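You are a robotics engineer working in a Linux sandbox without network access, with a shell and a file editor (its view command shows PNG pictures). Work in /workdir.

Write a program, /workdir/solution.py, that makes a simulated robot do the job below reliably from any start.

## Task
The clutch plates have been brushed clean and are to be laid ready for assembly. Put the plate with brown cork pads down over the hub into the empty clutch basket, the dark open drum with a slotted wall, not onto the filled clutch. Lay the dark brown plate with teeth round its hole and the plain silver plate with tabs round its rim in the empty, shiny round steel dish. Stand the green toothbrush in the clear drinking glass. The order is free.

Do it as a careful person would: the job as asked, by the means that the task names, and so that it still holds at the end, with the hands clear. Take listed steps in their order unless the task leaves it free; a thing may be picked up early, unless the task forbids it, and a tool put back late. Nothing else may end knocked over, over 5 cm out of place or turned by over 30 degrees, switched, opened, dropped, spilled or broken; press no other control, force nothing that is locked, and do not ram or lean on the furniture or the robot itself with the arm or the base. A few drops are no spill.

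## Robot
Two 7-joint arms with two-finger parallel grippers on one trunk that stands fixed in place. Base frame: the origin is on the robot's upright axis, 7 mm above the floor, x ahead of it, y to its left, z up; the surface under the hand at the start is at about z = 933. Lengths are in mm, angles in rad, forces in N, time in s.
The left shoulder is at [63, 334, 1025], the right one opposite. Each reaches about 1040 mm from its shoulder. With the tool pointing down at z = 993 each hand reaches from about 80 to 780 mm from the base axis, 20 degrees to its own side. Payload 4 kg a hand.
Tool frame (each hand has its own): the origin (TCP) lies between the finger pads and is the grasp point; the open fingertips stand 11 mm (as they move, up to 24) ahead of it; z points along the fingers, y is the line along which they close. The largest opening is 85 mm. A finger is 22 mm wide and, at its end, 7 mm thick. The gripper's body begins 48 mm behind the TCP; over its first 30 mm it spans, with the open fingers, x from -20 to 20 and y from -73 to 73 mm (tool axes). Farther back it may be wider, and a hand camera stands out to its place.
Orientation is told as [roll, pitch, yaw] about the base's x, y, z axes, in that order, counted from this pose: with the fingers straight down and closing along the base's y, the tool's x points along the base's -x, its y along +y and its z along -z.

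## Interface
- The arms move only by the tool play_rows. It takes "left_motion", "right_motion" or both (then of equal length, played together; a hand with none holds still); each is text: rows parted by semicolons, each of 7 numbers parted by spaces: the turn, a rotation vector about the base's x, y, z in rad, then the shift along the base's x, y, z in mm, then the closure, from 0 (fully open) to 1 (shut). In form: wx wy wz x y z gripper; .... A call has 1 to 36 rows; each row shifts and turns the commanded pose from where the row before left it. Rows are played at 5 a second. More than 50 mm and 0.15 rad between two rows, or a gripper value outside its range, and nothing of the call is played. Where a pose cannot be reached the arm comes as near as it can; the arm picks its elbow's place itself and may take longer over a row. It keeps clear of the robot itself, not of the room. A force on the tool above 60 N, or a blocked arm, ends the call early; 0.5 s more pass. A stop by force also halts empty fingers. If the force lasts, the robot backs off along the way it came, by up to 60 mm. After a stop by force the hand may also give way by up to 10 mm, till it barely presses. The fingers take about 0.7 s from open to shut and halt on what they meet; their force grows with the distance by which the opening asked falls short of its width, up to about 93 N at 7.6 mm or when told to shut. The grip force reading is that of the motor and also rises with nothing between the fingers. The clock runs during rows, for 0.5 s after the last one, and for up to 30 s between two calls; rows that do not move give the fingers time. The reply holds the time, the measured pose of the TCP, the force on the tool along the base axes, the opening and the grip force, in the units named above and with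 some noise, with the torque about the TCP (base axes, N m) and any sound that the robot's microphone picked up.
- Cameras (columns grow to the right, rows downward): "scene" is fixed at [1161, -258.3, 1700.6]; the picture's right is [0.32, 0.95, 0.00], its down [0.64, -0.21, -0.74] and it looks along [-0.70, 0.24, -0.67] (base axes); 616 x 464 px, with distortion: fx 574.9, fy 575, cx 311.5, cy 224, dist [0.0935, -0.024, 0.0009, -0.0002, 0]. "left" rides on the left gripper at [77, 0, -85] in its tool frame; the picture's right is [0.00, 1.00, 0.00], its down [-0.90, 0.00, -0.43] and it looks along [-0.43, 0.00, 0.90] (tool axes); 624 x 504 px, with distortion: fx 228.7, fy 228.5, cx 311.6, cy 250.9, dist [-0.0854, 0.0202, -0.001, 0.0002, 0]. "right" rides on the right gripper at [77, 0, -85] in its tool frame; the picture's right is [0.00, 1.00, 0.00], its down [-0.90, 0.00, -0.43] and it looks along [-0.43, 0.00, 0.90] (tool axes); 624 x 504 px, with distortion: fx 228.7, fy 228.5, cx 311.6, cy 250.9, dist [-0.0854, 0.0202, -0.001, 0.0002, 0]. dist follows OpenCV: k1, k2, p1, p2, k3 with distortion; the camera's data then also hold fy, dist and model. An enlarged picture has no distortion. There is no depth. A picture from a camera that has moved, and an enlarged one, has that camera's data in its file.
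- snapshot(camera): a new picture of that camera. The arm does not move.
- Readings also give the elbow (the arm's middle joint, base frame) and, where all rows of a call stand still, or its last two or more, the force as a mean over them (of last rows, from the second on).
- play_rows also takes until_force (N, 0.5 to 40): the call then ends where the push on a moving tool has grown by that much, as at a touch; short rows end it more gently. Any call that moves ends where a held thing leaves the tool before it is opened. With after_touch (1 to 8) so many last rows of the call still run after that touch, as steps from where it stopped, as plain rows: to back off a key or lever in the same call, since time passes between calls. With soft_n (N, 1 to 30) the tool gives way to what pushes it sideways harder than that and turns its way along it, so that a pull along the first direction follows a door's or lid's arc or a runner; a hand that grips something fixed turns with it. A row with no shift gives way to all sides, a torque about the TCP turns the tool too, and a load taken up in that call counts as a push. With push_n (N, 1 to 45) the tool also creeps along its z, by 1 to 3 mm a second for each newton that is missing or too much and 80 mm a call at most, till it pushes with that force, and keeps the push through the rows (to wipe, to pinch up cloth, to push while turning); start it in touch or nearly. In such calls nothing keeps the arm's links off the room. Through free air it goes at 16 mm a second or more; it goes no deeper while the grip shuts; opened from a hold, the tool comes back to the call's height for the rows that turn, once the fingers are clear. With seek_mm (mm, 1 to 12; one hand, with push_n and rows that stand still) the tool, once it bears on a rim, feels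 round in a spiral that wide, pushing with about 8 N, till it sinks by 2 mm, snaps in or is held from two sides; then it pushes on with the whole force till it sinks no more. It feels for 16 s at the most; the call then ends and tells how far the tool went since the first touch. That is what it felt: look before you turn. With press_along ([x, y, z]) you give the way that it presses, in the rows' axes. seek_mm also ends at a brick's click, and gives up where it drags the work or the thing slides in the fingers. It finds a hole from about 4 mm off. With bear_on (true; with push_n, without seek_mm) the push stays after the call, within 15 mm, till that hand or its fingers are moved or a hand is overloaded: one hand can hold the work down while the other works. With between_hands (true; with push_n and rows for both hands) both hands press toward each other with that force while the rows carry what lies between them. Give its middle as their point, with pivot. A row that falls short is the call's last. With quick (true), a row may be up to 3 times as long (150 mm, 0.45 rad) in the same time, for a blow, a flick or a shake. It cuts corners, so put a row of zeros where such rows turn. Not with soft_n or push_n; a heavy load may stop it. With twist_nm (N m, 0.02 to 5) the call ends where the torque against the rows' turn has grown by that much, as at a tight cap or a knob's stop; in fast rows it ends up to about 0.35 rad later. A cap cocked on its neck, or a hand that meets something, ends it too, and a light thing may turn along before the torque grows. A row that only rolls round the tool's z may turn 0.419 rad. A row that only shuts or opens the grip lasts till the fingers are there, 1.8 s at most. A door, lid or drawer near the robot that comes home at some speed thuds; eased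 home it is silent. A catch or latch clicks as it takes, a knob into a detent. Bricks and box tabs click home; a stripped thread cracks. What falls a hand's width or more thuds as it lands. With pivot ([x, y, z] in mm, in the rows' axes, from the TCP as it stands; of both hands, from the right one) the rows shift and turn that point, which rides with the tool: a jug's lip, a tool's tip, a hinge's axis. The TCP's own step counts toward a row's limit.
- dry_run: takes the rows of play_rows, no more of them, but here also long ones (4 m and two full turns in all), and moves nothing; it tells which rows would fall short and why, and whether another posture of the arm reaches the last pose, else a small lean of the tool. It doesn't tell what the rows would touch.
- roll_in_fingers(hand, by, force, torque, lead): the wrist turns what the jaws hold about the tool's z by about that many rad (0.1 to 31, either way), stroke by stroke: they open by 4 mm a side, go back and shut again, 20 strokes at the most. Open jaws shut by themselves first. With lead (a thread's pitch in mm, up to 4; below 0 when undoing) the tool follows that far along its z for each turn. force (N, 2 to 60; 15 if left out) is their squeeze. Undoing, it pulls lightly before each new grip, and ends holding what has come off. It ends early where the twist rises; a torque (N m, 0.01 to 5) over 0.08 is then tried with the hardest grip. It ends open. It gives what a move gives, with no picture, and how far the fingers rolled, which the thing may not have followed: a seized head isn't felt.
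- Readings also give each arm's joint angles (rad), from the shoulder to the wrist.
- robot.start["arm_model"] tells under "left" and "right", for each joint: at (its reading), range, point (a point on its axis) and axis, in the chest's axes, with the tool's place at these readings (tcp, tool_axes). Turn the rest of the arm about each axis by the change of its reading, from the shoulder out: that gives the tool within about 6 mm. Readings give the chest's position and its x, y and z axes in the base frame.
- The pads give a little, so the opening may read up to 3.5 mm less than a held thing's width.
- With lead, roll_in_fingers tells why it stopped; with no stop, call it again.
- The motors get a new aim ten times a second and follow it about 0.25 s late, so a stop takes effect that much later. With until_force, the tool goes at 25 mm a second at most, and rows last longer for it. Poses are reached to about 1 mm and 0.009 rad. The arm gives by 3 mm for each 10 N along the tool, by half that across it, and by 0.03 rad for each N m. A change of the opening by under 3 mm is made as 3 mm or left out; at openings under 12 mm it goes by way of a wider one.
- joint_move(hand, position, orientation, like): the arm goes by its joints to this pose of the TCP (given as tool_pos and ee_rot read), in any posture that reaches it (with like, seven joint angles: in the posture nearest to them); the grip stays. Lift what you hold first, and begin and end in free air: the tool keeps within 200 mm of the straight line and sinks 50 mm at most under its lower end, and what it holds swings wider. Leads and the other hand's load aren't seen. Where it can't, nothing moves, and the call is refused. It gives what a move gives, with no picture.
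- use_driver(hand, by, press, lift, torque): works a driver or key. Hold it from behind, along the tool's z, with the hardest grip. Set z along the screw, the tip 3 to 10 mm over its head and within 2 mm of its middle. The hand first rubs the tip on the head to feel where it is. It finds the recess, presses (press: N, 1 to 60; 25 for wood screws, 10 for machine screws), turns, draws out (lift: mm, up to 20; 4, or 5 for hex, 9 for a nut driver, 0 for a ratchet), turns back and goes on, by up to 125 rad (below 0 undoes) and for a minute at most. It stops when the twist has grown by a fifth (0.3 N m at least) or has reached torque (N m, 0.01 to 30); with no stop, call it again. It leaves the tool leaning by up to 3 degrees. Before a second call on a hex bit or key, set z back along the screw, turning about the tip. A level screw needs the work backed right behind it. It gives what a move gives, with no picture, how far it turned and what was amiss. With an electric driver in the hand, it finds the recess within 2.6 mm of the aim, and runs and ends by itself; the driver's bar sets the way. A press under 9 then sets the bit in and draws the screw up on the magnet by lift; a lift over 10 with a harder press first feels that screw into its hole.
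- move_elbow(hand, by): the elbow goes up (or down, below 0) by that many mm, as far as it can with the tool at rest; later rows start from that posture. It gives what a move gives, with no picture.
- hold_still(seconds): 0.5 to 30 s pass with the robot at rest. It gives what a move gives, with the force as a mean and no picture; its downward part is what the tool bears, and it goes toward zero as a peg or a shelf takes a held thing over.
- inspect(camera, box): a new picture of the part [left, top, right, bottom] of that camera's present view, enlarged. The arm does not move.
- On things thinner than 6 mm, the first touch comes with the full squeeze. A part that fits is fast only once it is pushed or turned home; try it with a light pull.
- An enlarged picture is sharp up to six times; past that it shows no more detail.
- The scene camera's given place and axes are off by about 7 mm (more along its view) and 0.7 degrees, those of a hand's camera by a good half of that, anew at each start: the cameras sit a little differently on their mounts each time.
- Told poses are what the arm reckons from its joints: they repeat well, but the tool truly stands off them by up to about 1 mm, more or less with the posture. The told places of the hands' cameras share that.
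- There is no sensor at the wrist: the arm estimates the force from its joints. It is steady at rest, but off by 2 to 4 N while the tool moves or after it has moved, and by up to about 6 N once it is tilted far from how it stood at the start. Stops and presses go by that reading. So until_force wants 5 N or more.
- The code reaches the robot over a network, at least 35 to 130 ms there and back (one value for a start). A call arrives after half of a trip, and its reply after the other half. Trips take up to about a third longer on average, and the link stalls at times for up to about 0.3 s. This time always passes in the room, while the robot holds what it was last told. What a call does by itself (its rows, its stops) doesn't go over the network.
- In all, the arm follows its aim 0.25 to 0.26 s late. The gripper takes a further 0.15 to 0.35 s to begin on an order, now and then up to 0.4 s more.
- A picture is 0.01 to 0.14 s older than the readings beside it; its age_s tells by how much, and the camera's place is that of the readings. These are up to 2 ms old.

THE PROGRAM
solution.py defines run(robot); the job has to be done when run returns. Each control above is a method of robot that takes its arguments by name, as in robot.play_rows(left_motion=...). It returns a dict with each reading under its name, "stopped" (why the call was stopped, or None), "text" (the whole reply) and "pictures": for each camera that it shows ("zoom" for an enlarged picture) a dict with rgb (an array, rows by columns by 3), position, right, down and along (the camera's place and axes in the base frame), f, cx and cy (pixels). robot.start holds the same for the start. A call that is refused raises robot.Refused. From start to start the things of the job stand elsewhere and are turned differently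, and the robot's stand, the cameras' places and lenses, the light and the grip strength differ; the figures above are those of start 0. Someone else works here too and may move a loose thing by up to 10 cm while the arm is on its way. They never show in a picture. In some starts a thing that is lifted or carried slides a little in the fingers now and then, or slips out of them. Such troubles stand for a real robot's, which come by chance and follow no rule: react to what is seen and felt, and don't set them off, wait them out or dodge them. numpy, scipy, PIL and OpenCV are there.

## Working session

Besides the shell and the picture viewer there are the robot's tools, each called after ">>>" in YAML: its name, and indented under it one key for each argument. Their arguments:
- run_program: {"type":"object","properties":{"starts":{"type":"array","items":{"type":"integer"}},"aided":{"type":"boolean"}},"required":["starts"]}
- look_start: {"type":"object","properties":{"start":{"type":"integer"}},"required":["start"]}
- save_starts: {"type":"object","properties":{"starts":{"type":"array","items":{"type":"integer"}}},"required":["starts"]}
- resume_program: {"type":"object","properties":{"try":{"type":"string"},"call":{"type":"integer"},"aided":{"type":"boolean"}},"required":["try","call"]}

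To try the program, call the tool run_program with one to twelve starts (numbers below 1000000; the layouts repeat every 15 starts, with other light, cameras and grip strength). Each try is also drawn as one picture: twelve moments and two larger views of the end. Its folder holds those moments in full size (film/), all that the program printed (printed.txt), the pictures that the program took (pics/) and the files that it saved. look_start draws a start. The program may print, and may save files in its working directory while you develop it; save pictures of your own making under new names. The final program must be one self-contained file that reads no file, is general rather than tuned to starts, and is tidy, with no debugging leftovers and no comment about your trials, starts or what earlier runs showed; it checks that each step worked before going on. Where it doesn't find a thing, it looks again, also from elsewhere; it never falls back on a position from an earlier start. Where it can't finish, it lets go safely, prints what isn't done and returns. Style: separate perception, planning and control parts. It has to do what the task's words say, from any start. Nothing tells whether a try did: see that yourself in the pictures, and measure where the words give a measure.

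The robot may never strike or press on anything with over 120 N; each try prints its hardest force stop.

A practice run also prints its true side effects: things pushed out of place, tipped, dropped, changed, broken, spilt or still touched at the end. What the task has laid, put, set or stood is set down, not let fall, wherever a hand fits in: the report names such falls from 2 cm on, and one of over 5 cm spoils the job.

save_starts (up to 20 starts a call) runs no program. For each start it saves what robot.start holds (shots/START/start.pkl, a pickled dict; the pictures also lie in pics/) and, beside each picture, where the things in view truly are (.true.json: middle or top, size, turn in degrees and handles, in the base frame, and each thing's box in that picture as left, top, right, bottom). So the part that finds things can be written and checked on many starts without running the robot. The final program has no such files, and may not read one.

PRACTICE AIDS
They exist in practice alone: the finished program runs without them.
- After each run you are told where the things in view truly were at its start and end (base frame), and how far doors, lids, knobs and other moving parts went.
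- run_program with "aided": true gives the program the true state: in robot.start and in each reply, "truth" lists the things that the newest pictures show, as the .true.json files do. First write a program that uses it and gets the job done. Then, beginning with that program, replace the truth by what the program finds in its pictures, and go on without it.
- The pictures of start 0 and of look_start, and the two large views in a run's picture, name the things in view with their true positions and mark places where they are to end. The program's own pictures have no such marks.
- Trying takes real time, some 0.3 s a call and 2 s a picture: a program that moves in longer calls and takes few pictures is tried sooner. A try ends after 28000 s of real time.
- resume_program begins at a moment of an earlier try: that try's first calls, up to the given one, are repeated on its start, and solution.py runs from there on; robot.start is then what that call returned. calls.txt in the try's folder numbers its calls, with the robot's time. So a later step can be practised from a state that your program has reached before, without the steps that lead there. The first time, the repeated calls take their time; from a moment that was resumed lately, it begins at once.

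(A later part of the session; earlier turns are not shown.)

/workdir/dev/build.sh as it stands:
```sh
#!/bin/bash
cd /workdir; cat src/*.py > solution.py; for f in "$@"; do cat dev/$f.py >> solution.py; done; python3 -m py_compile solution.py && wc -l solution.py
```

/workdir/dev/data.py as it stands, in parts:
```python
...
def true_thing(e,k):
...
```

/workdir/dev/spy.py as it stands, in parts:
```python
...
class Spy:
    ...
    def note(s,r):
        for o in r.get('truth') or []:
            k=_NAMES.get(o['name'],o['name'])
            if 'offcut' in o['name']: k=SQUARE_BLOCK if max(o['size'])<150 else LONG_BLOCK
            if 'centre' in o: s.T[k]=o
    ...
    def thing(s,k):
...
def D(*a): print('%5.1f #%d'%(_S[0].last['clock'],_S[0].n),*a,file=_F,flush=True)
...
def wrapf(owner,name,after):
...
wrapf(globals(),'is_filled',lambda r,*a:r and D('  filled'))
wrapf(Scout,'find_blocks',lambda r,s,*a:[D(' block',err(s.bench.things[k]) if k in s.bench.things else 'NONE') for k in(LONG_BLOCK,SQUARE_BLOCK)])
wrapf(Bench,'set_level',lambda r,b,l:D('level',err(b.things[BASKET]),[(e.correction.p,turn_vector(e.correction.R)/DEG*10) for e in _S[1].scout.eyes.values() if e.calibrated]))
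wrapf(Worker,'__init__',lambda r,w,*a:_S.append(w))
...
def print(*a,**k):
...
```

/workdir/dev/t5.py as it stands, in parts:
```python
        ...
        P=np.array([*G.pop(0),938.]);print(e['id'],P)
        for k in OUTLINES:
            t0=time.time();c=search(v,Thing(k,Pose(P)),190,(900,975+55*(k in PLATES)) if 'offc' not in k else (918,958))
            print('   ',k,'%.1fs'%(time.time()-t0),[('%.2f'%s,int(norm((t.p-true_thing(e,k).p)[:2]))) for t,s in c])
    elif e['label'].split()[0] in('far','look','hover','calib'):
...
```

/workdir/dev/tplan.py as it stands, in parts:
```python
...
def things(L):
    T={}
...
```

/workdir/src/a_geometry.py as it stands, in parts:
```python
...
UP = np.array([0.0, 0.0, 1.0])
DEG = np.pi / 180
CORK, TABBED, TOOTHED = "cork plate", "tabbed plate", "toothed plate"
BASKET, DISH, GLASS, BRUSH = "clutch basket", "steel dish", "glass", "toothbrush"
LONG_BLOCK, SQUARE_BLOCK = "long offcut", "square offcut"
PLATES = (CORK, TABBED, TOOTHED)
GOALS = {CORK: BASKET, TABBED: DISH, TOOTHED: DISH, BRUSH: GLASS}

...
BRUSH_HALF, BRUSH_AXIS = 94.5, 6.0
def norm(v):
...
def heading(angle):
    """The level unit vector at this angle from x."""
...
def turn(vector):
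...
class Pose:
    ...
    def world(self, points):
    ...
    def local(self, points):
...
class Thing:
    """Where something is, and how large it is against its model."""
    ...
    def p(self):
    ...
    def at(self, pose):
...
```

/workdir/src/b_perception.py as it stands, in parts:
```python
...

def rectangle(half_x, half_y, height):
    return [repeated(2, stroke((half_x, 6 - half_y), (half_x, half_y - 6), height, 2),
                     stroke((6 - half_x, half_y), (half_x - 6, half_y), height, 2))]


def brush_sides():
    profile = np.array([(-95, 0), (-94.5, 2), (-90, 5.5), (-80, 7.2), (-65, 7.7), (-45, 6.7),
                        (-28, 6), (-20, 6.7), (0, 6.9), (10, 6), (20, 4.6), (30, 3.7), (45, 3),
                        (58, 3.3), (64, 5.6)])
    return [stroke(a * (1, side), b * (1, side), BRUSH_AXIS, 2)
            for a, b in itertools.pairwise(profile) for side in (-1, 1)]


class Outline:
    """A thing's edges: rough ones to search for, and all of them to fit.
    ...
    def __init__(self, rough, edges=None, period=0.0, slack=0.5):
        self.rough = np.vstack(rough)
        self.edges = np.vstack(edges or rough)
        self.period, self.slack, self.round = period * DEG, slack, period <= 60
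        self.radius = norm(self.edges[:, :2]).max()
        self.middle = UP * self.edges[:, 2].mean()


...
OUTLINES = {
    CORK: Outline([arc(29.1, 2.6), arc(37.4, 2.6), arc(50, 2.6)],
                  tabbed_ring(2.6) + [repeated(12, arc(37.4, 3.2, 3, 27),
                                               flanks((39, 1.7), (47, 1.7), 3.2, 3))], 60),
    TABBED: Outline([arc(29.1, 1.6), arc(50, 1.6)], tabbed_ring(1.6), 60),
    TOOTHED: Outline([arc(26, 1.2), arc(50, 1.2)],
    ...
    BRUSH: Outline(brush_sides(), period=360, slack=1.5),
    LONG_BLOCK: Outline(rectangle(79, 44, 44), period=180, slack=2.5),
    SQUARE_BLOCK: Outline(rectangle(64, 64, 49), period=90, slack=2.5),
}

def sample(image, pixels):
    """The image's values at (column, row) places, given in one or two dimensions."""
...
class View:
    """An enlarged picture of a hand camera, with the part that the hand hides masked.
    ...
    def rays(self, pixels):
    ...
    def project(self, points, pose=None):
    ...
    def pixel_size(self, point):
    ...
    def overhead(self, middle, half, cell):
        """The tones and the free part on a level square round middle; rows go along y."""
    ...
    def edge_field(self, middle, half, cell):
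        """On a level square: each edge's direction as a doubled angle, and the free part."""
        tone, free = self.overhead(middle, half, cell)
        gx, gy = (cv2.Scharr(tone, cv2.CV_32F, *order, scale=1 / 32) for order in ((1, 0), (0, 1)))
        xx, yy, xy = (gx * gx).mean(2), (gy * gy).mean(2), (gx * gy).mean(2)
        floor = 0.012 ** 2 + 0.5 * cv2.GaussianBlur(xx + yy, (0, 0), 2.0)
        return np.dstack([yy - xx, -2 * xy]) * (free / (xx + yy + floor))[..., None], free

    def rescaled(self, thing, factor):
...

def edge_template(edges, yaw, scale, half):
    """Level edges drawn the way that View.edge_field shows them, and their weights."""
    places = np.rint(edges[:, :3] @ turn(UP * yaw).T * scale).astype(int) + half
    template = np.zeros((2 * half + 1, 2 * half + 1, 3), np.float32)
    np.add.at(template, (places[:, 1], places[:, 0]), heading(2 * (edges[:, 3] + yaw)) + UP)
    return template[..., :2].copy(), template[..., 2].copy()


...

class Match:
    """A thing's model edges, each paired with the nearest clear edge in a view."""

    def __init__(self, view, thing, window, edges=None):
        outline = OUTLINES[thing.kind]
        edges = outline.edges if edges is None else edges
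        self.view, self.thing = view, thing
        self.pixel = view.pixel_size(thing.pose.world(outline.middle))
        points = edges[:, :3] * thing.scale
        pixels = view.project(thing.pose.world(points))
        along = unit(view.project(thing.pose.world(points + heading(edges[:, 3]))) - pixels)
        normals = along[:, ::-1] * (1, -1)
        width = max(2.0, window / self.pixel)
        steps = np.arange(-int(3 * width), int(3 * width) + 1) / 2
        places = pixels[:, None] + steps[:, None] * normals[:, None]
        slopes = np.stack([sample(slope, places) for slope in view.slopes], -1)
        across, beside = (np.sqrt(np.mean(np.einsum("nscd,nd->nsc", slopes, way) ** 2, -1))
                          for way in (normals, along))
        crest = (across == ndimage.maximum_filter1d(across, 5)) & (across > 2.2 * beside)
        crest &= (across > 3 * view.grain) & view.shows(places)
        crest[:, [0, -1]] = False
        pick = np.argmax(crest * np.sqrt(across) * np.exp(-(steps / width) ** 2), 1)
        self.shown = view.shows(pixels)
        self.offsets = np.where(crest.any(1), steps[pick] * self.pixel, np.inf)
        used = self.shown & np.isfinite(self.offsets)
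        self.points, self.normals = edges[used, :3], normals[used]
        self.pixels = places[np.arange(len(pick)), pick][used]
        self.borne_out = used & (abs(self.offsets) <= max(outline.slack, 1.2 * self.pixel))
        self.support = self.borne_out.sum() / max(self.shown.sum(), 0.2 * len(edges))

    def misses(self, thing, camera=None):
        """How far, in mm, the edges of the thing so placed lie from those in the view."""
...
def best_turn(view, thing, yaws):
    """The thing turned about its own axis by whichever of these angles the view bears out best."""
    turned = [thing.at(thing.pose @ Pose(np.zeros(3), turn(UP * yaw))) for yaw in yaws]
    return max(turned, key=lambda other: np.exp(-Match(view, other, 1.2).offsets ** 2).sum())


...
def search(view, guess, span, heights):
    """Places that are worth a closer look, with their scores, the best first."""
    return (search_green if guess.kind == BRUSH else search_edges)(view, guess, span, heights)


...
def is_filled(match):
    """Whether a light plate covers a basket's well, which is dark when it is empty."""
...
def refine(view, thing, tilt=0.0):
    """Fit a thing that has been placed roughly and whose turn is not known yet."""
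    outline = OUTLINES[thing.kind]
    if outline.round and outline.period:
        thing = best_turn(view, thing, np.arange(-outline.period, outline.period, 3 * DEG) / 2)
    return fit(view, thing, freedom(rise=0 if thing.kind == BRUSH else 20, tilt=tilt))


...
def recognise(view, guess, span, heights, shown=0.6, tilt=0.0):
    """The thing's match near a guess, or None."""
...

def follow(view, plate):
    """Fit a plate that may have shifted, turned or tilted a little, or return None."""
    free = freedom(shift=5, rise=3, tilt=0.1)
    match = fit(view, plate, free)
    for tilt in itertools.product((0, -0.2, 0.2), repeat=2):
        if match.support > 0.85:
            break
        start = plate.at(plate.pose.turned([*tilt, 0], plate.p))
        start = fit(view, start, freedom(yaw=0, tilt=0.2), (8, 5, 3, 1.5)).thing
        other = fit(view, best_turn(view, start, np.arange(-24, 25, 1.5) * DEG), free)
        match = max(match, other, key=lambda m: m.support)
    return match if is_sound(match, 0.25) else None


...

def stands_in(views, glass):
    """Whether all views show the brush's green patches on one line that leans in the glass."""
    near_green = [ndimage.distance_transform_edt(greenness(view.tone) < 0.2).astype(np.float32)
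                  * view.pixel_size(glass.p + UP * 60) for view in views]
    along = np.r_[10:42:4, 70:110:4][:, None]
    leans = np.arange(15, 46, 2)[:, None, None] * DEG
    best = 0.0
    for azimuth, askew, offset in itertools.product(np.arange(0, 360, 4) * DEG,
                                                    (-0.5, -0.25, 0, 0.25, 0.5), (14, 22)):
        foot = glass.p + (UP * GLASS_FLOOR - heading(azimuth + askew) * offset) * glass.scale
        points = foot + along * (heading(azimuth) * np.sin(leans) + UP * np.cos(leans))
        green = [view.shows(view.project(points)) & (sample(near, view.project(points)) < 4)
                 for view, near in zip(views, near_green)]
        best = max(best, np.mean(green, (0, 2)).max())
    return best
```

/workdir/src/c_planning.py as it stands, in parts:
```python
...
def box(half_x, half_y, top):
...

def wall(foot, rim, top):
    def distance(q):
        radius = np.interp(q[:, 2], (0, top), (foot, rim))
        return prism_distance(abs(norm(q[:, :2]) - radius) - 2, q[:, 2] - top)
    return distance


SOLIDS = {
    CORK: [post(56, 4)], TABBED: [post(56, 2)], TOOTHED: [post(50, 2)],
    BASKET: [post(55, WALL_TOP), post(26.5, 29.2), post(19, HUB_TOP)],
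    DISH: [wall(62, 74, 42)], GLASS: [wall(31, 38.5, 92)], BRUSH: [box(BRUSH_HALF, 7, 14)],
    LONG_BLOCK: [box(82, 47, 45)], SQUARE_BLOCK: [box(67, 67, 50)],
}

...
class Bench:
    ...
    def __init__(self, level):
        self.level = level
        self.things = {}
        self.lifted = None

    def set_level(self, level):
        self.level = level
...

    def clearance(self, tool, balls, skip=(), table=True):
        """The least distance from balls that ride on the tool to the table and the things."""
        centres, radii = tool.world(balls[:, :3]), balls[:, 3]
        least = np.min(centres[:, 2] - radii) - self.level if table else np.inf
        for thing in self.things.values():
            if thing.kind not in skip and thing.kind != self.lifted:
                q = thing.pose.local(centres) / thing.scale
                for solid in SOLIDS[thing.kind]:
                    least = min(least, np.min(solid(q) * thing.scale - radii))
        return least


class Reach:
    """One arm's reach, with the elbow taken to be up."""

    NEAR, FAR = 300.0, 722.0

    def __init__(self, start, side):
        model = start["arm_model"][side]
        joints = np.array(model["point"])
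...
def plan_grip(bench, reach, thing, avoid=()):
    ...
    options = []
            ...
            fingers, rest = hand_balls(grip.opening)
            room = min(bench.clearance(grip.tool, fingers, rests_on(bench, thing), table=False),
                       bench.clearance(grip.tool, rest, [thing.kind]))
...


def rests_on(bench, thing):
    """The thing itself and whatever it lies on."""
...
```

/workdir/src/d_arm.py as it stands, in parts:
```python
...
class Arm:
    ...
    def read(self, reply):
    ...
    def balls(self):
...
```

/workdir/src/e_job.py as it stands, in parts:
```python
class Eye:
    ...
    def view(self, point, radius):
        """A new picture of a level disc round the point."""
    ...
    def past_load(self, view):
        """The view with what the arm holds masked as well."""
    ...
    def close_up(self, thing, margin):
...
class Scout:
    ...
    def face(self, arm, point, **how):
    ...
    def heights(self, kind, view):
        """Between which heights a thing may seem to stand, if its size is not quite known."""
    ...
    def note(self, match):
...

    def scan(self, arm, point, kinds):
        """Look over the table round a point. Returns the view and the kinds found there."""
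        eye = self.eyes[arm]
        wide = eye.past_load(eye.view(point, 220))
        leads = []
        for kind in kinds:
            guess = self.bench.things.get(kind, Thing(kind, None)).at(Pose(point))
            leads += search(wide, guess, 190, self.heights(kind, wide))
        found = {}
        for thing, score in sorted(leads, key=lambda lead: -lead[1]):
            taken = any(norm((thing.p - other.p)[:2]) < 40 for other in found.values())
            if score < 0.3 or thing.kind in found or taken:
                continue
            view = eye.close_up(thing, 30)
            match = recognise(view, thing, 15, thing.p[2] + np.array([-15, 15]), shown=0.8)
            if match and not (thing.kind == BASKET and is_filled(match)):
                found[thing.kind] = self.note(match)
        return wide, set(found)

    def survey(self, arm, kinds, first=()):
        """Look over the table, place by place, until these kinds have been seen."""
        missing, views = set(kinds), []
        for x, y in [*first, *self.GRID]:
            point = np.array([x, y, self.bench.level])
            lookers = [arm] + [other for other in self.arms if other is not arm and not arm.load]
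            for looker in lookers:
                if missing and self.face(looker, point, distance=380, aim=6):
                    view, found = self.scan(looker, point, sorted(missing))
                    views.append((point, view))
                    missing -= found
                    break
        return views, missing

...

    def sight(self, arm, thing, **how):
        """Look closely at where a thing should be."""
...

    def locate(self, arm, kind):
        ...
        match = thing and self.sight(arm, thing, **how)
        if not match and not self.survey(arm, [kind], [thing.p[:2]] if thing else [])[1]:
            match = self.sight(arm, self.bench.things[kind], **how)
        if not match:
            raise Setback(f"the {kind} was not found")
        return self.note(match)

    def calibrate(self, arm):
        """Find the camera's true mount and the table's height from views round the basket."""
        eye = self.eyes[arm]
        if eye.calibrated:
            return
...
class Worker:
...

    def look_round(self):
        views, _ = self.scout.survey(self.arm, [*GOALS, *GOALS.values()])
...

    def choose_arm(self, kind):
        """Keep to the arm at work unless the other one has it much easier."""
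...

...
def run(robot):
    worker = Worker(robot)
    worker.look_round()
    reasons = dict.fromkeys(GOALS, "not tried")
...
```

```bash
cd /workdir; python3 - <<'E'
s=open('src/b_perception.py').read()
s=s.replace('''        self.support = self.borne_out.sum() / max(self.shown.sum(), 0.2 * len(edges))
''','''        self.support = self.borne_out.sum() / max(self.shown.sum(), 0.2 * len(edges))
        self.closeness = np.mean(used * np.exp(-(self.offsets / max(1.0, outline.slack)) ** 2))
''')
s=s.replace("np.exp(-Match(view, other, 1.2).offsets ** 2).sum()","Match(view, other, 1.2).closeness")
open('src/b_perception.py','w').write(s)
s=open('dev/t5.py').read()
s=s.replace("[('%.2f'%s,int(","[('%.2f %.2f'%(s,refine(v,t).support),int(")
s=s.replace("[:2]))) for t,s in c]","[:2]))) for t,s in c if s>.27]")
open('dev/t5.py','w').write(s)
E
wc -l src/*; python3 dev/t5.py | grep -v '\[\]$' | tr -d "'"
```

```text
  164 src/a_geometry.py
  412 src/b_perception.py
  344 src/c_planning.py
  107 src/d_arm.py
  381 src/e_job.py
 1408 total
005 [400. 250. 938.]
    cork plate 0.7s [(0.48 0.65, 189), (0.29 0.22, 195), (0.28 0.20, 141)]
    tabbed plate 0.7s [(0.64 0.97, 3), (0.32 0.25, 170), (0.31 0.34, 154)]
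    toothed plate 0.6s [(0.44 0.40, 371), (0.44 0.23, 372), (0.39 0.30, 213)]
    clutch basket 0.7s [(0.31 0.39, 4), (0.30 0.51, 8), (0.30 0.29, 178)]
    steel dish 0.5s [(0.31 0.32, 306), (0.29 0.40, 513), (0.29 0.33, 181)]
    glass 0.2s [(0.39 0.68, 406), (0.37 0.38, 420), (0.37 0.40, 538)]
    toothbrush 0.2s [(0.95 1.00, 1)]
    long offcut 0.9s [(0.52 0.71, 558), (0.47 0.67, 268), (0.47 0.63, 274)]
    square offcut 0.4s [(0.50 0.78, 0), (0.48 0.62, 37), (0.48 0.66, 15)]
006 far tabbed plate (1.00 1.00, [-3.2   0.52  5.7 ] y-0.4) 0.1s
008 [700. 250. 938.]
    cork plate 0.7s [(0.64 0.94, 4), (0.40 0.68, 183), (0.38 0.33, 197)]
    tabbed plate 0.7s [(0.62 0.96, 188), (0.55 0.97, 1), (0.41 0.42, 187)]
    toothed plate 0.6s [(0.51 0.35, 396), (0.43 0.41, 375), (0.42 0.48, 220)]
    clutch basket 0.7s [(0.49 0.73, 5), (0.33 0.40, 10), (0.27 0.28, 25)]
    steel dish 0.5s [(0.33 0.36, 294), (0.30 0.38, 186), (0.30 0.32, 289)]
    glass 0.2s [(0.46 0.74, 417), (0.44 0.32, 447), (0.40 0.43, 402)]
    long offcut 0.8s [(0.51 0.79, 439), (0.49 0.80, 513), (0.49 0.70, 401)]
    square offcut 0.4s [(0.73 0.98, 5), (0.55 0.58, 15), (0.49 0.76, 137)]
010 [700. -50. 938.]
    cork plate 0.8s [(0.33 0.24, 190), (0.27 0.18, 280), (0.27 0.23, 290)]
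    tabbed plate 0.8s [(0.42 0.44, 180), (0.36 0.33, 290), (0.32 0.28, 281)]
    toothed plate 0.7s [(0.39 0.59, 213), (0.38 0.40, 262), (0.35 0.33, 253)]
    clutch basket 0.8s [(0.58 0.87, 4), (0.34 0.26, 153), (0.27 0.28, 140)]
    steel dish 0.7s [(0.79 1.00, 0), (0.53 0.62, 13), (0.40 0.55, 15)]
    glass 0.3s [(0.53 0.82, 358), (0.49 0.34, 365), (0.42 0.41, 481)]
    long offcut 1.1s [(0.65 0.84, 278), (0.51 0.69, 156), (0.51 0.78, 295)]
    square offcut 0.4s [(0.41 0.64, 496), (0.41 0.52, 364), (0.40 0.75, 258)]
011 far clutch basket (0.98 1.00, [-0.41  0.65 -1.25] y-0.3) 0.2s
014 [400. -50. 938.]
    cork plate 0.7s [(0.42 0.33, 395), (0.32 0.23, 220), (0.32 0.25, 192)]
    tabbed plate 0.6s [(0.58 0.41, 370), (0.36 0.38, 181), (0.35 0.37, 180)]
    toothed plate 0.6s [(0.59 0.82, 1), (0.39 0.45, 207), (0.38 0.48, 217)]
    clutch basket 0.7s [(0.47 0.26, 215), (0.46 0.73, 13), (0.33 0.33, 2)]
    steel dish 0.5s [(0.29 0.23, 162), (0.29 0.41, 202)]
    glass 0.2s [(0.58 0.42, 197), (0.42 0.72, 343), (0.40 0.36, 337)]
    toothbrush 0.2s [(0.33 0.34, 118)]
    long offcut 0.8s [(0.55 0.86, 7), (0.43 0.65, 98), (0.42 0.62, 257)]
    square offcut 0.5s [(0.44 0.72, 263), (0.41 0.61, 168), (0.38 0.59, 389)]
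016 [ 400. -350.  938.]
    cork plate 0.8s [(0.27 0.25, 543)]
    tabbed plate 0.8s [(0.37 0.37, 554), (0.28 0.28, 547), (0.28 0.31, 560)]
    toothed plate 0.7s [(0.34 0.48, 185), (0.29 0.35, 198), (0.28 0.29, 203)]
    clutch basket 0.9s [(0.33 0.41, 381)]
    steel dish 0.7s [(0.27 0.33, 387)]
    glass 0.3s [(0.43 0.65, 1), (0.36 0.46, 15), (0.29 0.29, 72)]
    long offcut 1.1s [(0.49 0.74, 94), (0.48 0.69, 303), (0.47 0.90, 134)]
    square offcut 0.5s [(0.54 0.84, 589), (0.44 0.71, 498), (0.41 0.67, 750)]
017 far glass (0.93 1.00, [-2.05  1.53  3.18] y0.0) 0.0s
020 calib clutch basket (0.98 1.00, [-0.33  0.43 -0.55] y-0.4) 0.2s
022 calib clutch basket (0.98 1.00, [-0.34  0.52 -0.71] y-0.3) 0.2s
025 calib clutch basket (0.92 1.00, [-0.09  0.2  -0.8 ] y-0.4) 0.2s
027 calib clutch basket (0.98 1.00, [-0.16  0.48 -1.13] y-0.4) 0.2s
029 look tabbed plate (1.00 1.00, [-0.38 -0.29  3.33] y-0.4) 0.1s
032 hover tabbed plate (1.00 0.58, [-1.18  0.66  2.89] y-0.3) 0.2s
042 held tabbed plate [(0.99 0.53, [-1.06  0.59  1.94] y-0.3, tilt 0.5), None] 0.0s
045 over steel dish [(0.97 0.54, [-0.34  0.12 16.62] y0.1, tilt 11.1), (1.00 0.50, [ 0.57 -1.65  0.  ] y0.0)] 0.0s
052 look tabbed plate (1.00 1.00, [0.18 0.1  3.18] y-0.3) 0.1s
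057 look toothed plate (1.00 1.00, [ 0.03  0.45 -0.27] y-0.3) 0.1s
060 hover toothed plate (0.96 0.59, [-0.35  0.27  0.29] y-0.5) 0.1s
068 held toothed plate [(0.94 0.53, [0.09 0.52 0.52] y-0.6, tilt 0.8), None] 0.0s
070 over steel dish [(0.93 0.53, [ 0.06 -0.8   7.88] y0.8, tilt 8.3), (0.98 0.21, [0.9  0.95 0.  ] y0.0)] 0.0s
081 look cork plate (1.00 1.00, [ 0.06 -0.32  1.53] y0.1) 0.2s
084 hover cork plate (0.99 0.64, [ 0.25 -1.01  1.81] y0.2) 0.2s
094 held cork plate [(1.00 0.57, [ 0.11 -0.76  1.43] y0.2, tilt 0.6), None] 0.0s
097 over clutch basket [(0.99 0.58, [-0.53  0.28  2.13] y0.1, tilt 0.5), (0.86 0.20, [-0.89  0.47  0.  ] y0.0)] 0.0s
147 low clutch basket [(0.99 0.58, [-0.5   0.38  1.6 ] y-0.5, tilt 1.2), (0.87 0.48, [-0.79  0.38  0.  ] y0.0)] 0.0s
155 look toothbrush (1.00 1.00, [ 1.06 -0.95  0.  ] y0.3) 0.3s
158 hover toothbrush None 0.0s
162 look toothbrush (1.00 1.00, [ 0.28 -1.23  0.  ] y0.2) 0.3s
165 hover toothbrush (0.98 1.00, [-0.36  0.48  0.  ] y0.0) 0.3s
175 held toothbrush [None] 0.0s
177 loaded glass [(0.99 0.76, [ 0.46 -0.06  0.  ] y0.0)] 0.0s
```

```bash
cd /workdir; python3 - <<'E'
s=open('src/b_perception.py').read()
s=s.replace('''        floor = 0.012 ** 2 + 0.5 * cv2.GaussianBlur(xx + yy, (0, 0), 2.0)
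        return np.dstack([yy - xx, -2 * xy]) * (free / (xx + yy + floor))[..., None], free
''','''        power, across = xx + yy, heading(np.arctan2(2 * xy, xx - yy) / 2)[..., :2]
        cells = np.stack(np.meshgrid(*[np.arange(len(power))] * 2), -1)
        crest = power >= 0.85 * np.maximum(sample(power, cells + across),
                                           sample(power, cells - across))
        field = np.dstack([yy - xx, -2 * xy]) * (crest * free / (power + 0.015 ** 2))[..., None]
        return 1.3 * cv2.GaussianBlur(field, (0, 0), 0.7), free
''')
a=s.index('def rectangle(');b=s.index('def brush_sides');s=s[:a]+s[b:]
s=s.replace('''    LONG_BLOCK: Outline(rectangle(79, 44, 44), period=180, slack=2.5),
    SQUARE_BLOCK: Outline(rectangle(64, 64, 49), period=90, slack=2.5),
''','')
s=s.replace("self.period, self.slack, self.round = period * DEG, slack, period <= 60","self.period, self.slack = period * DEG, slack")
s=s.replace("if outline.round and outline.period:","if outline.period and thing.kind != BRUSH:")
a=s.index('def edge_template(');b=s.index('class Match')
s=s[:a]+'''def edge_template(edges, scale, half):
    """Level edges drawn the way that View.edge_field shows them, and their weights."""
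    places = np.rint(edges[:, :2] * scale).astype(int) + half
    template = np.zeros((2 * half + 1, 2 * half + 1, 3), np.float32)
    np.add.at(template, (places[:, 1], places[:, 0]), heading(2 * edges[:, 3]) + UP)
    return template[..., :2].copy(), template[..., 2].copy()


def search_circles(view, guess, span, heights):
    """The likeliest places of a round thing within span of a guess and between two heights."""
    outline = OUTLINES[guess.kind]
    cell = max(1.0, 1.2 * view.pixel_size(guess.p))
    size, reach = int(outline.radius * guess.scale / cell) + 2, int(span / cell) + 1
    depths = view.pose.p[2] - outline.middle[2] - np.array(heights)
    steps = 1 + int(1.3 * abs(np.log(depths[0] / depths[1])) * outline.radius / cell)
    found = []
    for level in np.linspace(*heights, 2 * steps + 1)[1::2]:
        middle = np.append(guess.p[:2], level)
        agreement = shown = 0.0
        for z in np.unique(outline.rough[:, 2]):
            field, free = view.edge_field(middle + UP * z * guess.scale, size + reach, cell)
            template, weights = edge_template(outline.rough[outline.rough[:, 2] == z],
                                              guess.scale / cell, size)
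            agreement += cv2.matchTemplate(field, template, cv2.TM_CCORR)
            shown += cv2.matchTemplate(free, weights, cv2.TM_CCORR)
        score = agreement / np.maximum(shown, 0.7 * len(outline.rough))
        peaks = (score == ndimage.maximum_filter(score, 9)) & (score > 0.15)
        for row, column in zip(*np.nonzero(peaks)):
            found.append((score[row, column], middle + cell * np.array([column - reach, row - reach, 0])))
    best = []
    for score, place in sorted(found, key=lambda peak: -peak[0]):
        if len(best) < 3 and all(norm((place - other.p)[:2]) > 12 for other, _ in best):
            best.append((guess.at(Pose(place)), score))
    return best


'''+s[b:]
s=s.replace('else search_edges)','else search_circles)')
s=s.replace('''def stands_in(''','''def find_block(view, plate, level):
    """The block under a raised plate, as the patch coloured like what shows in the hole."""
    half, cell = 70, 2.0
    tone, free = view.overhead(plate.p, half, cell)
    places = (np.stack(np.meshgrid(*[np.arange(len(tone))] * 2), -1) - half) * cell
    radii, rim = norm(places), OUTLINES[plate.kind].radius * plate.scale + 3
    unlike = norm(tone - np.median(tone[radii < 15], 0))
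    like = (unlike < 0.45 * np.median(unlike[radii > 110])) & (free > 0)
    patches = ndimage.label(ndimage.binary_opening(like | (radii < rim), iterations=3))[0]
    patch = (patches == patches[half, half]) & (radii > rim) | (radii < 35)
    middle, sides, degrees = cv2.minAreaRect(places[patch].astype(np.float32))
    pose = Pose(np.append(plate.p[:2] + middle, level), turn(UP * degrees * DEG))
    return pose, (sides[0] / 2 + 3, sides[1] / 2 + 3, plate.p[2] - level)


def stands_in(''')
open('src/b_perception.py','w').write(s)
s=open('dev/t5.py').read()
s=s.replace("for k in OUTLINES:","for k in OUTLINES:\n            if k in(TABBED,TOOTHED) and norm((true_thing(e,k).p-P)[:2])<190: b=find_block(v,true_thing(e,k),933);print('   block',b[0].p,b[0].yaw/DEG,b[1])")
s=s.replace("if s>.27","if s>.3")
open('dev/t5.py','w').write(s)
E
python3 dev/t5.py | grep -v '\[\]$' | tr -d "'" | grep -v 'held\|over \|calib'
```

```text
005 [400. 250. 938.]
    cork plate 1.1s [(0.44 0.65, 188)]
   block [543.33 263.77 933.  ] 82.23483276367188 (85.68928527832031, 67.04365539550781, np.float64(50.0))
    tabbed plate 1.1s [(0.58 0.97, 3)]
    toothed plate 1.1s [(0.42 0.40, 372), (0.35 0.22, 372), (0.34 0.31, 212)]
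    glass 0.5s [(0.37 0.46, 416), (0.35 0.68, 405), (0.31 0.40, 539)]
    toothbrush 0.2s [(0.95 1.00, 1)]
006 far tabbed plate (1.00 1.00, [-3.2   0.52  5.7 ] y-0.4) 0.1s
008 [700. 250. 938.]
    cork plate 1.1s [(0.57 0.94, 3), (0.37 0.67, 183), (0.31 0.32, 195)]
   block [568. 222. 933.] 89.99999999999999 (119.0, 90.0, np.float64(50.0))
    tabbed plate 1.1s [(0.51 0.96, 187), (0.49 0.97, 2), (0.34 0.41, 186)]
    toothed plate 1.1s [(0.52 0.36, 396), (0.37 0.42, 375), (0.35 0.39, 371)]
    clutch basket 1.2s [(0.38 0.78, 6)]
    glass 0.5s [(0.49 0.73, 418), (0.37 0.54, 405), (0.33 0.41, 432)]
010 [700. -50. 938.]
    cork plate 1.5s [(0.30 0.31, 189)]
    tabbed plate 1.5s [(0.42 0.42, 180), (0.32 0.35, 291)]
    toothed plate 1.3s [(0.38 0.60, 213), (0.37 0.40, 262), (0.32 0.33, 253)]
    clutch basket 1.6s [(0.48 0.87, 4)]
    steel dish 1.3s [(0.67 1.00, 2), (0.44 0.67, 11), (0.34 0.60, 19)]
    glass 0.7s [(0.54 0.83, 358), (0.35 0.52, 482), (0.35 0.40, 365)]
011 far clutch basket (0.98 1.00, [-0.4   0.64 -1.21] y-0.4) 0.2s
014 [400. -50. 938.]
    cork plate 1.0s [(0.33 0.32, 395)]
    tabbed plate 1.1s [(0.48 0.41, 372), (0.32 0.37, 182), (0.32 0.37, 180)]
   block [ 476.9  -124.39  933.  ] 85.68397521972656 (49.00124740600586, 81.94528198242188, np.float64(45.0))
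    toothed plate 1.0s [(0.53 0.82, 1), (0.34 0.47, 206)]
    clutch basket 1.3s [(0.39 0.74, 16), (0.31 0.27, 215), (0.31 0.46, 2)]
    glass 0.5s [(0.44 0.72, 343), (0.42 0.51, 197), (0.40 0.42, 339)]
    toothbrush 0.2s [(0.33 0.34, 118)]
016 [ 400. -350.  938.]
    tabbed plate 1.4s [(0.35 0.38, 554)]
    glass 0.6s [(0.41 0.71, 4), (0.30 0.49, 13)]
017 far glass (0.90 1.00, [-2.07  1.24  3.07] y0.0) 0.1s
029 look tabbed plate (1.00 1.00, [-0.38 -0.29  3.34] y-0.4) 0.2s
052 look tabbed plate (1.00 1.00, [0.18 0.1  3.17] y-0.3) 0.2s
057 look toothed plate (1.00 1.00, [ 0.03  0.45 -0.27] y-0.3) 0.1s
081 look cork plate (1.00 1.00, [ 0.06 -0.32  1.54] y0.1) 0.2s
147 low clutch basket [(0.99 0.58, [-0.5   0.38  1.6 ] y-0.5, tilt 1.2), (0.87 0.48, [-0.79  0.38  0.  ] y0.0)] 0.0s
155 look toothbrush (1.00 1.00, [ 1.06 -0.95  0.  ] y0.3) 0.3s
162 look toothbrush (1.00 1.00, [ 0.28 -1.23  0.  ] y0.2) 0.3s
177 loaded glass [(0.99 0.76, [ 0.46 -0.06  0.  ] y0.0)] 0.0s
```

```bash
cd /workdir; python3 - <<'E'
s=open('src/b_perception.py').read()
a=s.index('def find_block(');b=s.index('def stands_in')
s=s[:a]+'''def find_block(view, plate, level):
    """The block under a raised plate: the rectangle round it that is lightest against its rim."""
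    half, cell = 55, 2.5
    tone, free = view.overhead(plate.p, half, cell)
    places = np.stack(np.meshgrid(*[np.arange(-half, half + 1)] * 2), -1)
    free *= norm(places) * cell > OUTLINES[plate.kind].radius * plate.scale + 3
    reaches = np.arange(8, 44)
    x0, x1, y0, y1 = np.ix_(half - reaches, half + reaches, half - reaches, half + reaches)
    best = []
    for yaw in np.arange(0, 90, 2) * DEG:
        cells = places @ turn(UP * yaw)[:2, :2].T + half
        slope_y, slope_x = np.gradient(sample(tone.mean(2), cells))
        left, right, low, high = (
            np.cumsum((np.clip(slope / 0.06, 0, 1) - 0.5) * sample(free, cells), axis)
            for slope, axis in ((slope_x, 0), (-slope_x, 0), (slope_y, 1), (-slope_y, 1)))
        score = (left[y1, x0] - left[y0, x0] + right[y1, x1] - right[y0, x1]
                 + low[y0, x1] - low[y0, x0] + high[y1, x1] - high[y1, x0])
        sides = reaches[list(np.unravel_index(score.argmax(), score.shape))] * cell
        best.append((score.max(), yaw, *sides))
    _, yaw, left, right, low, high = max(best)
    pose = Pose(np.append(plate.p[:2], level), turn(UP * yaw))
    pose @= Pose([(right - left) / 2, (high - low) / 2, 0])
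    return pose, ((left + right) / 2 + 1, (low + high) / 2 + 1, plate.p[2] - level)


'''+s[b:]
s=s.replace("if len(best) < 3 and all(norm((place - other.p)[:2]) > 12","if len(best) < 5 and all(norm((place - other.p)[:2]) > span / 8 + 4")
s=s.replace('''def follow(view''','''def identify(view, lead):
    """Whichever kind of thing best explains what stands at a lead's place, or None."""
    heights = lead.p[2] + np.array([-15, 15])
    match = recognise(view, lead, 15, heights, shown=0.75)
    if match and lead.kind in (DISH, GLASS):
        # A lone circle is also a part of the things that have more to them.
        middle = view.rays(view.project(match.thing.pose.world(OUTLINES[lead.kind].middle)))
        for kind, rise in itertools.product((*PLATES, BASKET), (0, 25, 50)):
            place = view.pose.p + middle * (lead.p[2] + rise - view.pose.p[2]) / middle[2]
            if recognise(view, Thing(kind, Pose(place)), 25, heights + rise, shown=0.75):
                return None
    return None if match and lead.kind == BASKET and is_filled(match) else match


def follow(view''',1).replace('"""Whichever kind of thing best explains what stands at a lead\'s place, or None."""','"""The match of a lead in a closer view, or None if something else stands there."""')
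open('src/b_perception.py','w').write(s)

s=open('src/a_geometry.py').read()
s=s.replace('LONG_BLOCK, SQUARE_BLOCK = "long offcut", "square offcut"\n','')
open('src/a_geometry.py','w').write(s)

s=open('src/c_planning.py').read()
s=s.replace("    LONG_BLOCK: [box(82, 47, 45)], SQUARE_BLOCK: [box(67, 67, 50)],\n","")
s=s.replace('''        self.lifted = None

''','''        self.blocks = []
        self.lifted = None

    def add_block(self, pose, size):
        self.blocks = [block for block in self.blocks if norm(block[0].p - pose.p) > 130]
        self.blocks.append((pose, size))

''',1)
a=s.index('    def clearance(');b=s.index('class Reach')
s=s[:a]+'''    def clearance(self, tool, balls, skip=(), above=-np.inf):
        """The least distance from balls that ride on the tool to the table and the things.

        The table and the blocks are left out if their tops are not above the given height.
        """
        centres, radii = tool.world(balls[:, :3]), balls[:, 3]
        least = np.min(centres[:, 2] - radii) - self.level if self.level > above else np.inf
        for pose, size in self.blocks:
            if pose.p[2] + size[2] > above:
                least = min(least, np.min(box(*size)(pose.local(centres)) - radii))
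        for thing in self.things.values():
            if thing.kind not in skip and thing.kind != self.lifted:
                q = thing.pose.local(centres) / thing.scale
                for solid in SOLIDS[thing.kind]:
                    least = min(least, np.min(solid(q) * thing.scale - radii))
        return least


'''+s[b:]
s=s.replace("rests_on(bench, thing), table=False)","[thing.kind], thing.p[2] + 10)")
s=s[:s.index('def rests_on')]
s=s.replace('''def wall(foot''','''def rod(half, height, radius):
    return lambda q: norm(q - np.clip(q, (-half, 0, height), (half, 0, height))) - radius


def wall(foot''').replace("[box(BRUSH_HALF, 7, 14)]","[rod(BRUSH_HALF, 7, 8)]")
open('src/c_planning.py','w').write(s)

s=open('src/e_job.py').read()
a=s.index('    def scan(');b=s.index('    def sight(')
s=s[:a]+'''    def scan(self, arm, point, kinds):
        """Look over the table round a point. Returns the kinds found there."""
        eye = self.eyes[arm]
        wide = eye.past_load(eye.view(point, 220))
        leads = []
        for kind in kinds:
            guess = self.bench.things.get(kind, Thing(kind, None)).at(Pose(point))
            leads += [refine(wide, thing) for thing, score
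                      in search(wide, guess, 190, self.heights(kind, wide)) if score > 0.22]
        found = {}
        for lead in sorted(leads, key=lambda match: -match.support):
            thing = lead.thing
            taken = any(norm((thing.p - other.p)[:2]) < 40 for other in found.values())
            if lead.support > 0.5 and lead.shown.mean() > 0.7 and not (taken or thing.kind in found):
                match = identify(eye.close_up(thing, 30), thing)
                if match:
                    found[thing.kind] = self.note(match)
        return set(found)

    def survey(self, arm, kinds, first=()):
        """Look over the table, place by place, until these kinds have been seen."""
        missing = set(kinds)
        lookers = [arm] + [other for other in self.arms if other is not arm and not arm.load]
        for x, y in [*first, *self.GRID]:
            point = np.array([x, y, self.bench.level])
            for looker in lookers:
                if missing and self.face(looker, point, distance=380, aim=6):
                    missing -= self.scan(looker, point, sorted(missing))
                    break
        return not missing

'''+s[b:]
s=s.replace("if not match and not self.survey(arm, [kind], [thing.p[:2]] if thing else [])[1]:","if not match and self.survey(arm, [kind], [thing.p[:2]] if thing else []):")
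s=s.replace('''was not found")
        return self.note(match)
''','''was not found")
        thing = self.note(match)
        if kind in PLATES and thing.p[2] > self.bench.level + 35:
            self.bench.add_block(*find_block(self.eyes[arm].view(thing.p, 120), thing,
                                             self.bench.level))
        return thing
''')
a=s.index('    def look_round(');b=s.index('    def choose_arm');s=s[:a]+s[b:]
s=s.replace("worker.look_round()","worker.scout.survey(worker.arm, [*GOALS, *GOALS.values()])")
open('src/e_job.py','w').write(s)
s=open('src/a_geometry.py').read()
s=s.replace("GOALS = {CORK: BASKET, TABBED: DISH, TOOTHED: DISH, BRUSH: GLASS}","GOALS = {TABBED: DISH, TOOTHED: DISH, CORK: BASKET, BRUSH: GLASS}")
open('src/a_geometry.py','w').write(s)
s=open('dev/spy.py').read()
s=s.replace("k=SQUARE_BLOCK if max(o['size'])<150 else LONG_BLOCK","k='square' if max(o['size'])<150 else 'long'")
a=s.index("wrapf(Scout,'find_blocks'");b=s.index("wrapf(Bench,'set_level'")
s=s[:a]+"wrapf(Bench,'add_block',lambda r,b,p,z:D(' block',p.p,int(p.yaw/DEG),np.array(z),[(o['centre'],o['yaw']) for k,o in _S[0].T.items() if k in('square','long') and norm(o['centre']-p.p)<100]))\n"+s[b:]
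open('dev/spy.py','w').write(s)
E
dev/build.sh spy
```

```text
1495 solution.py
```

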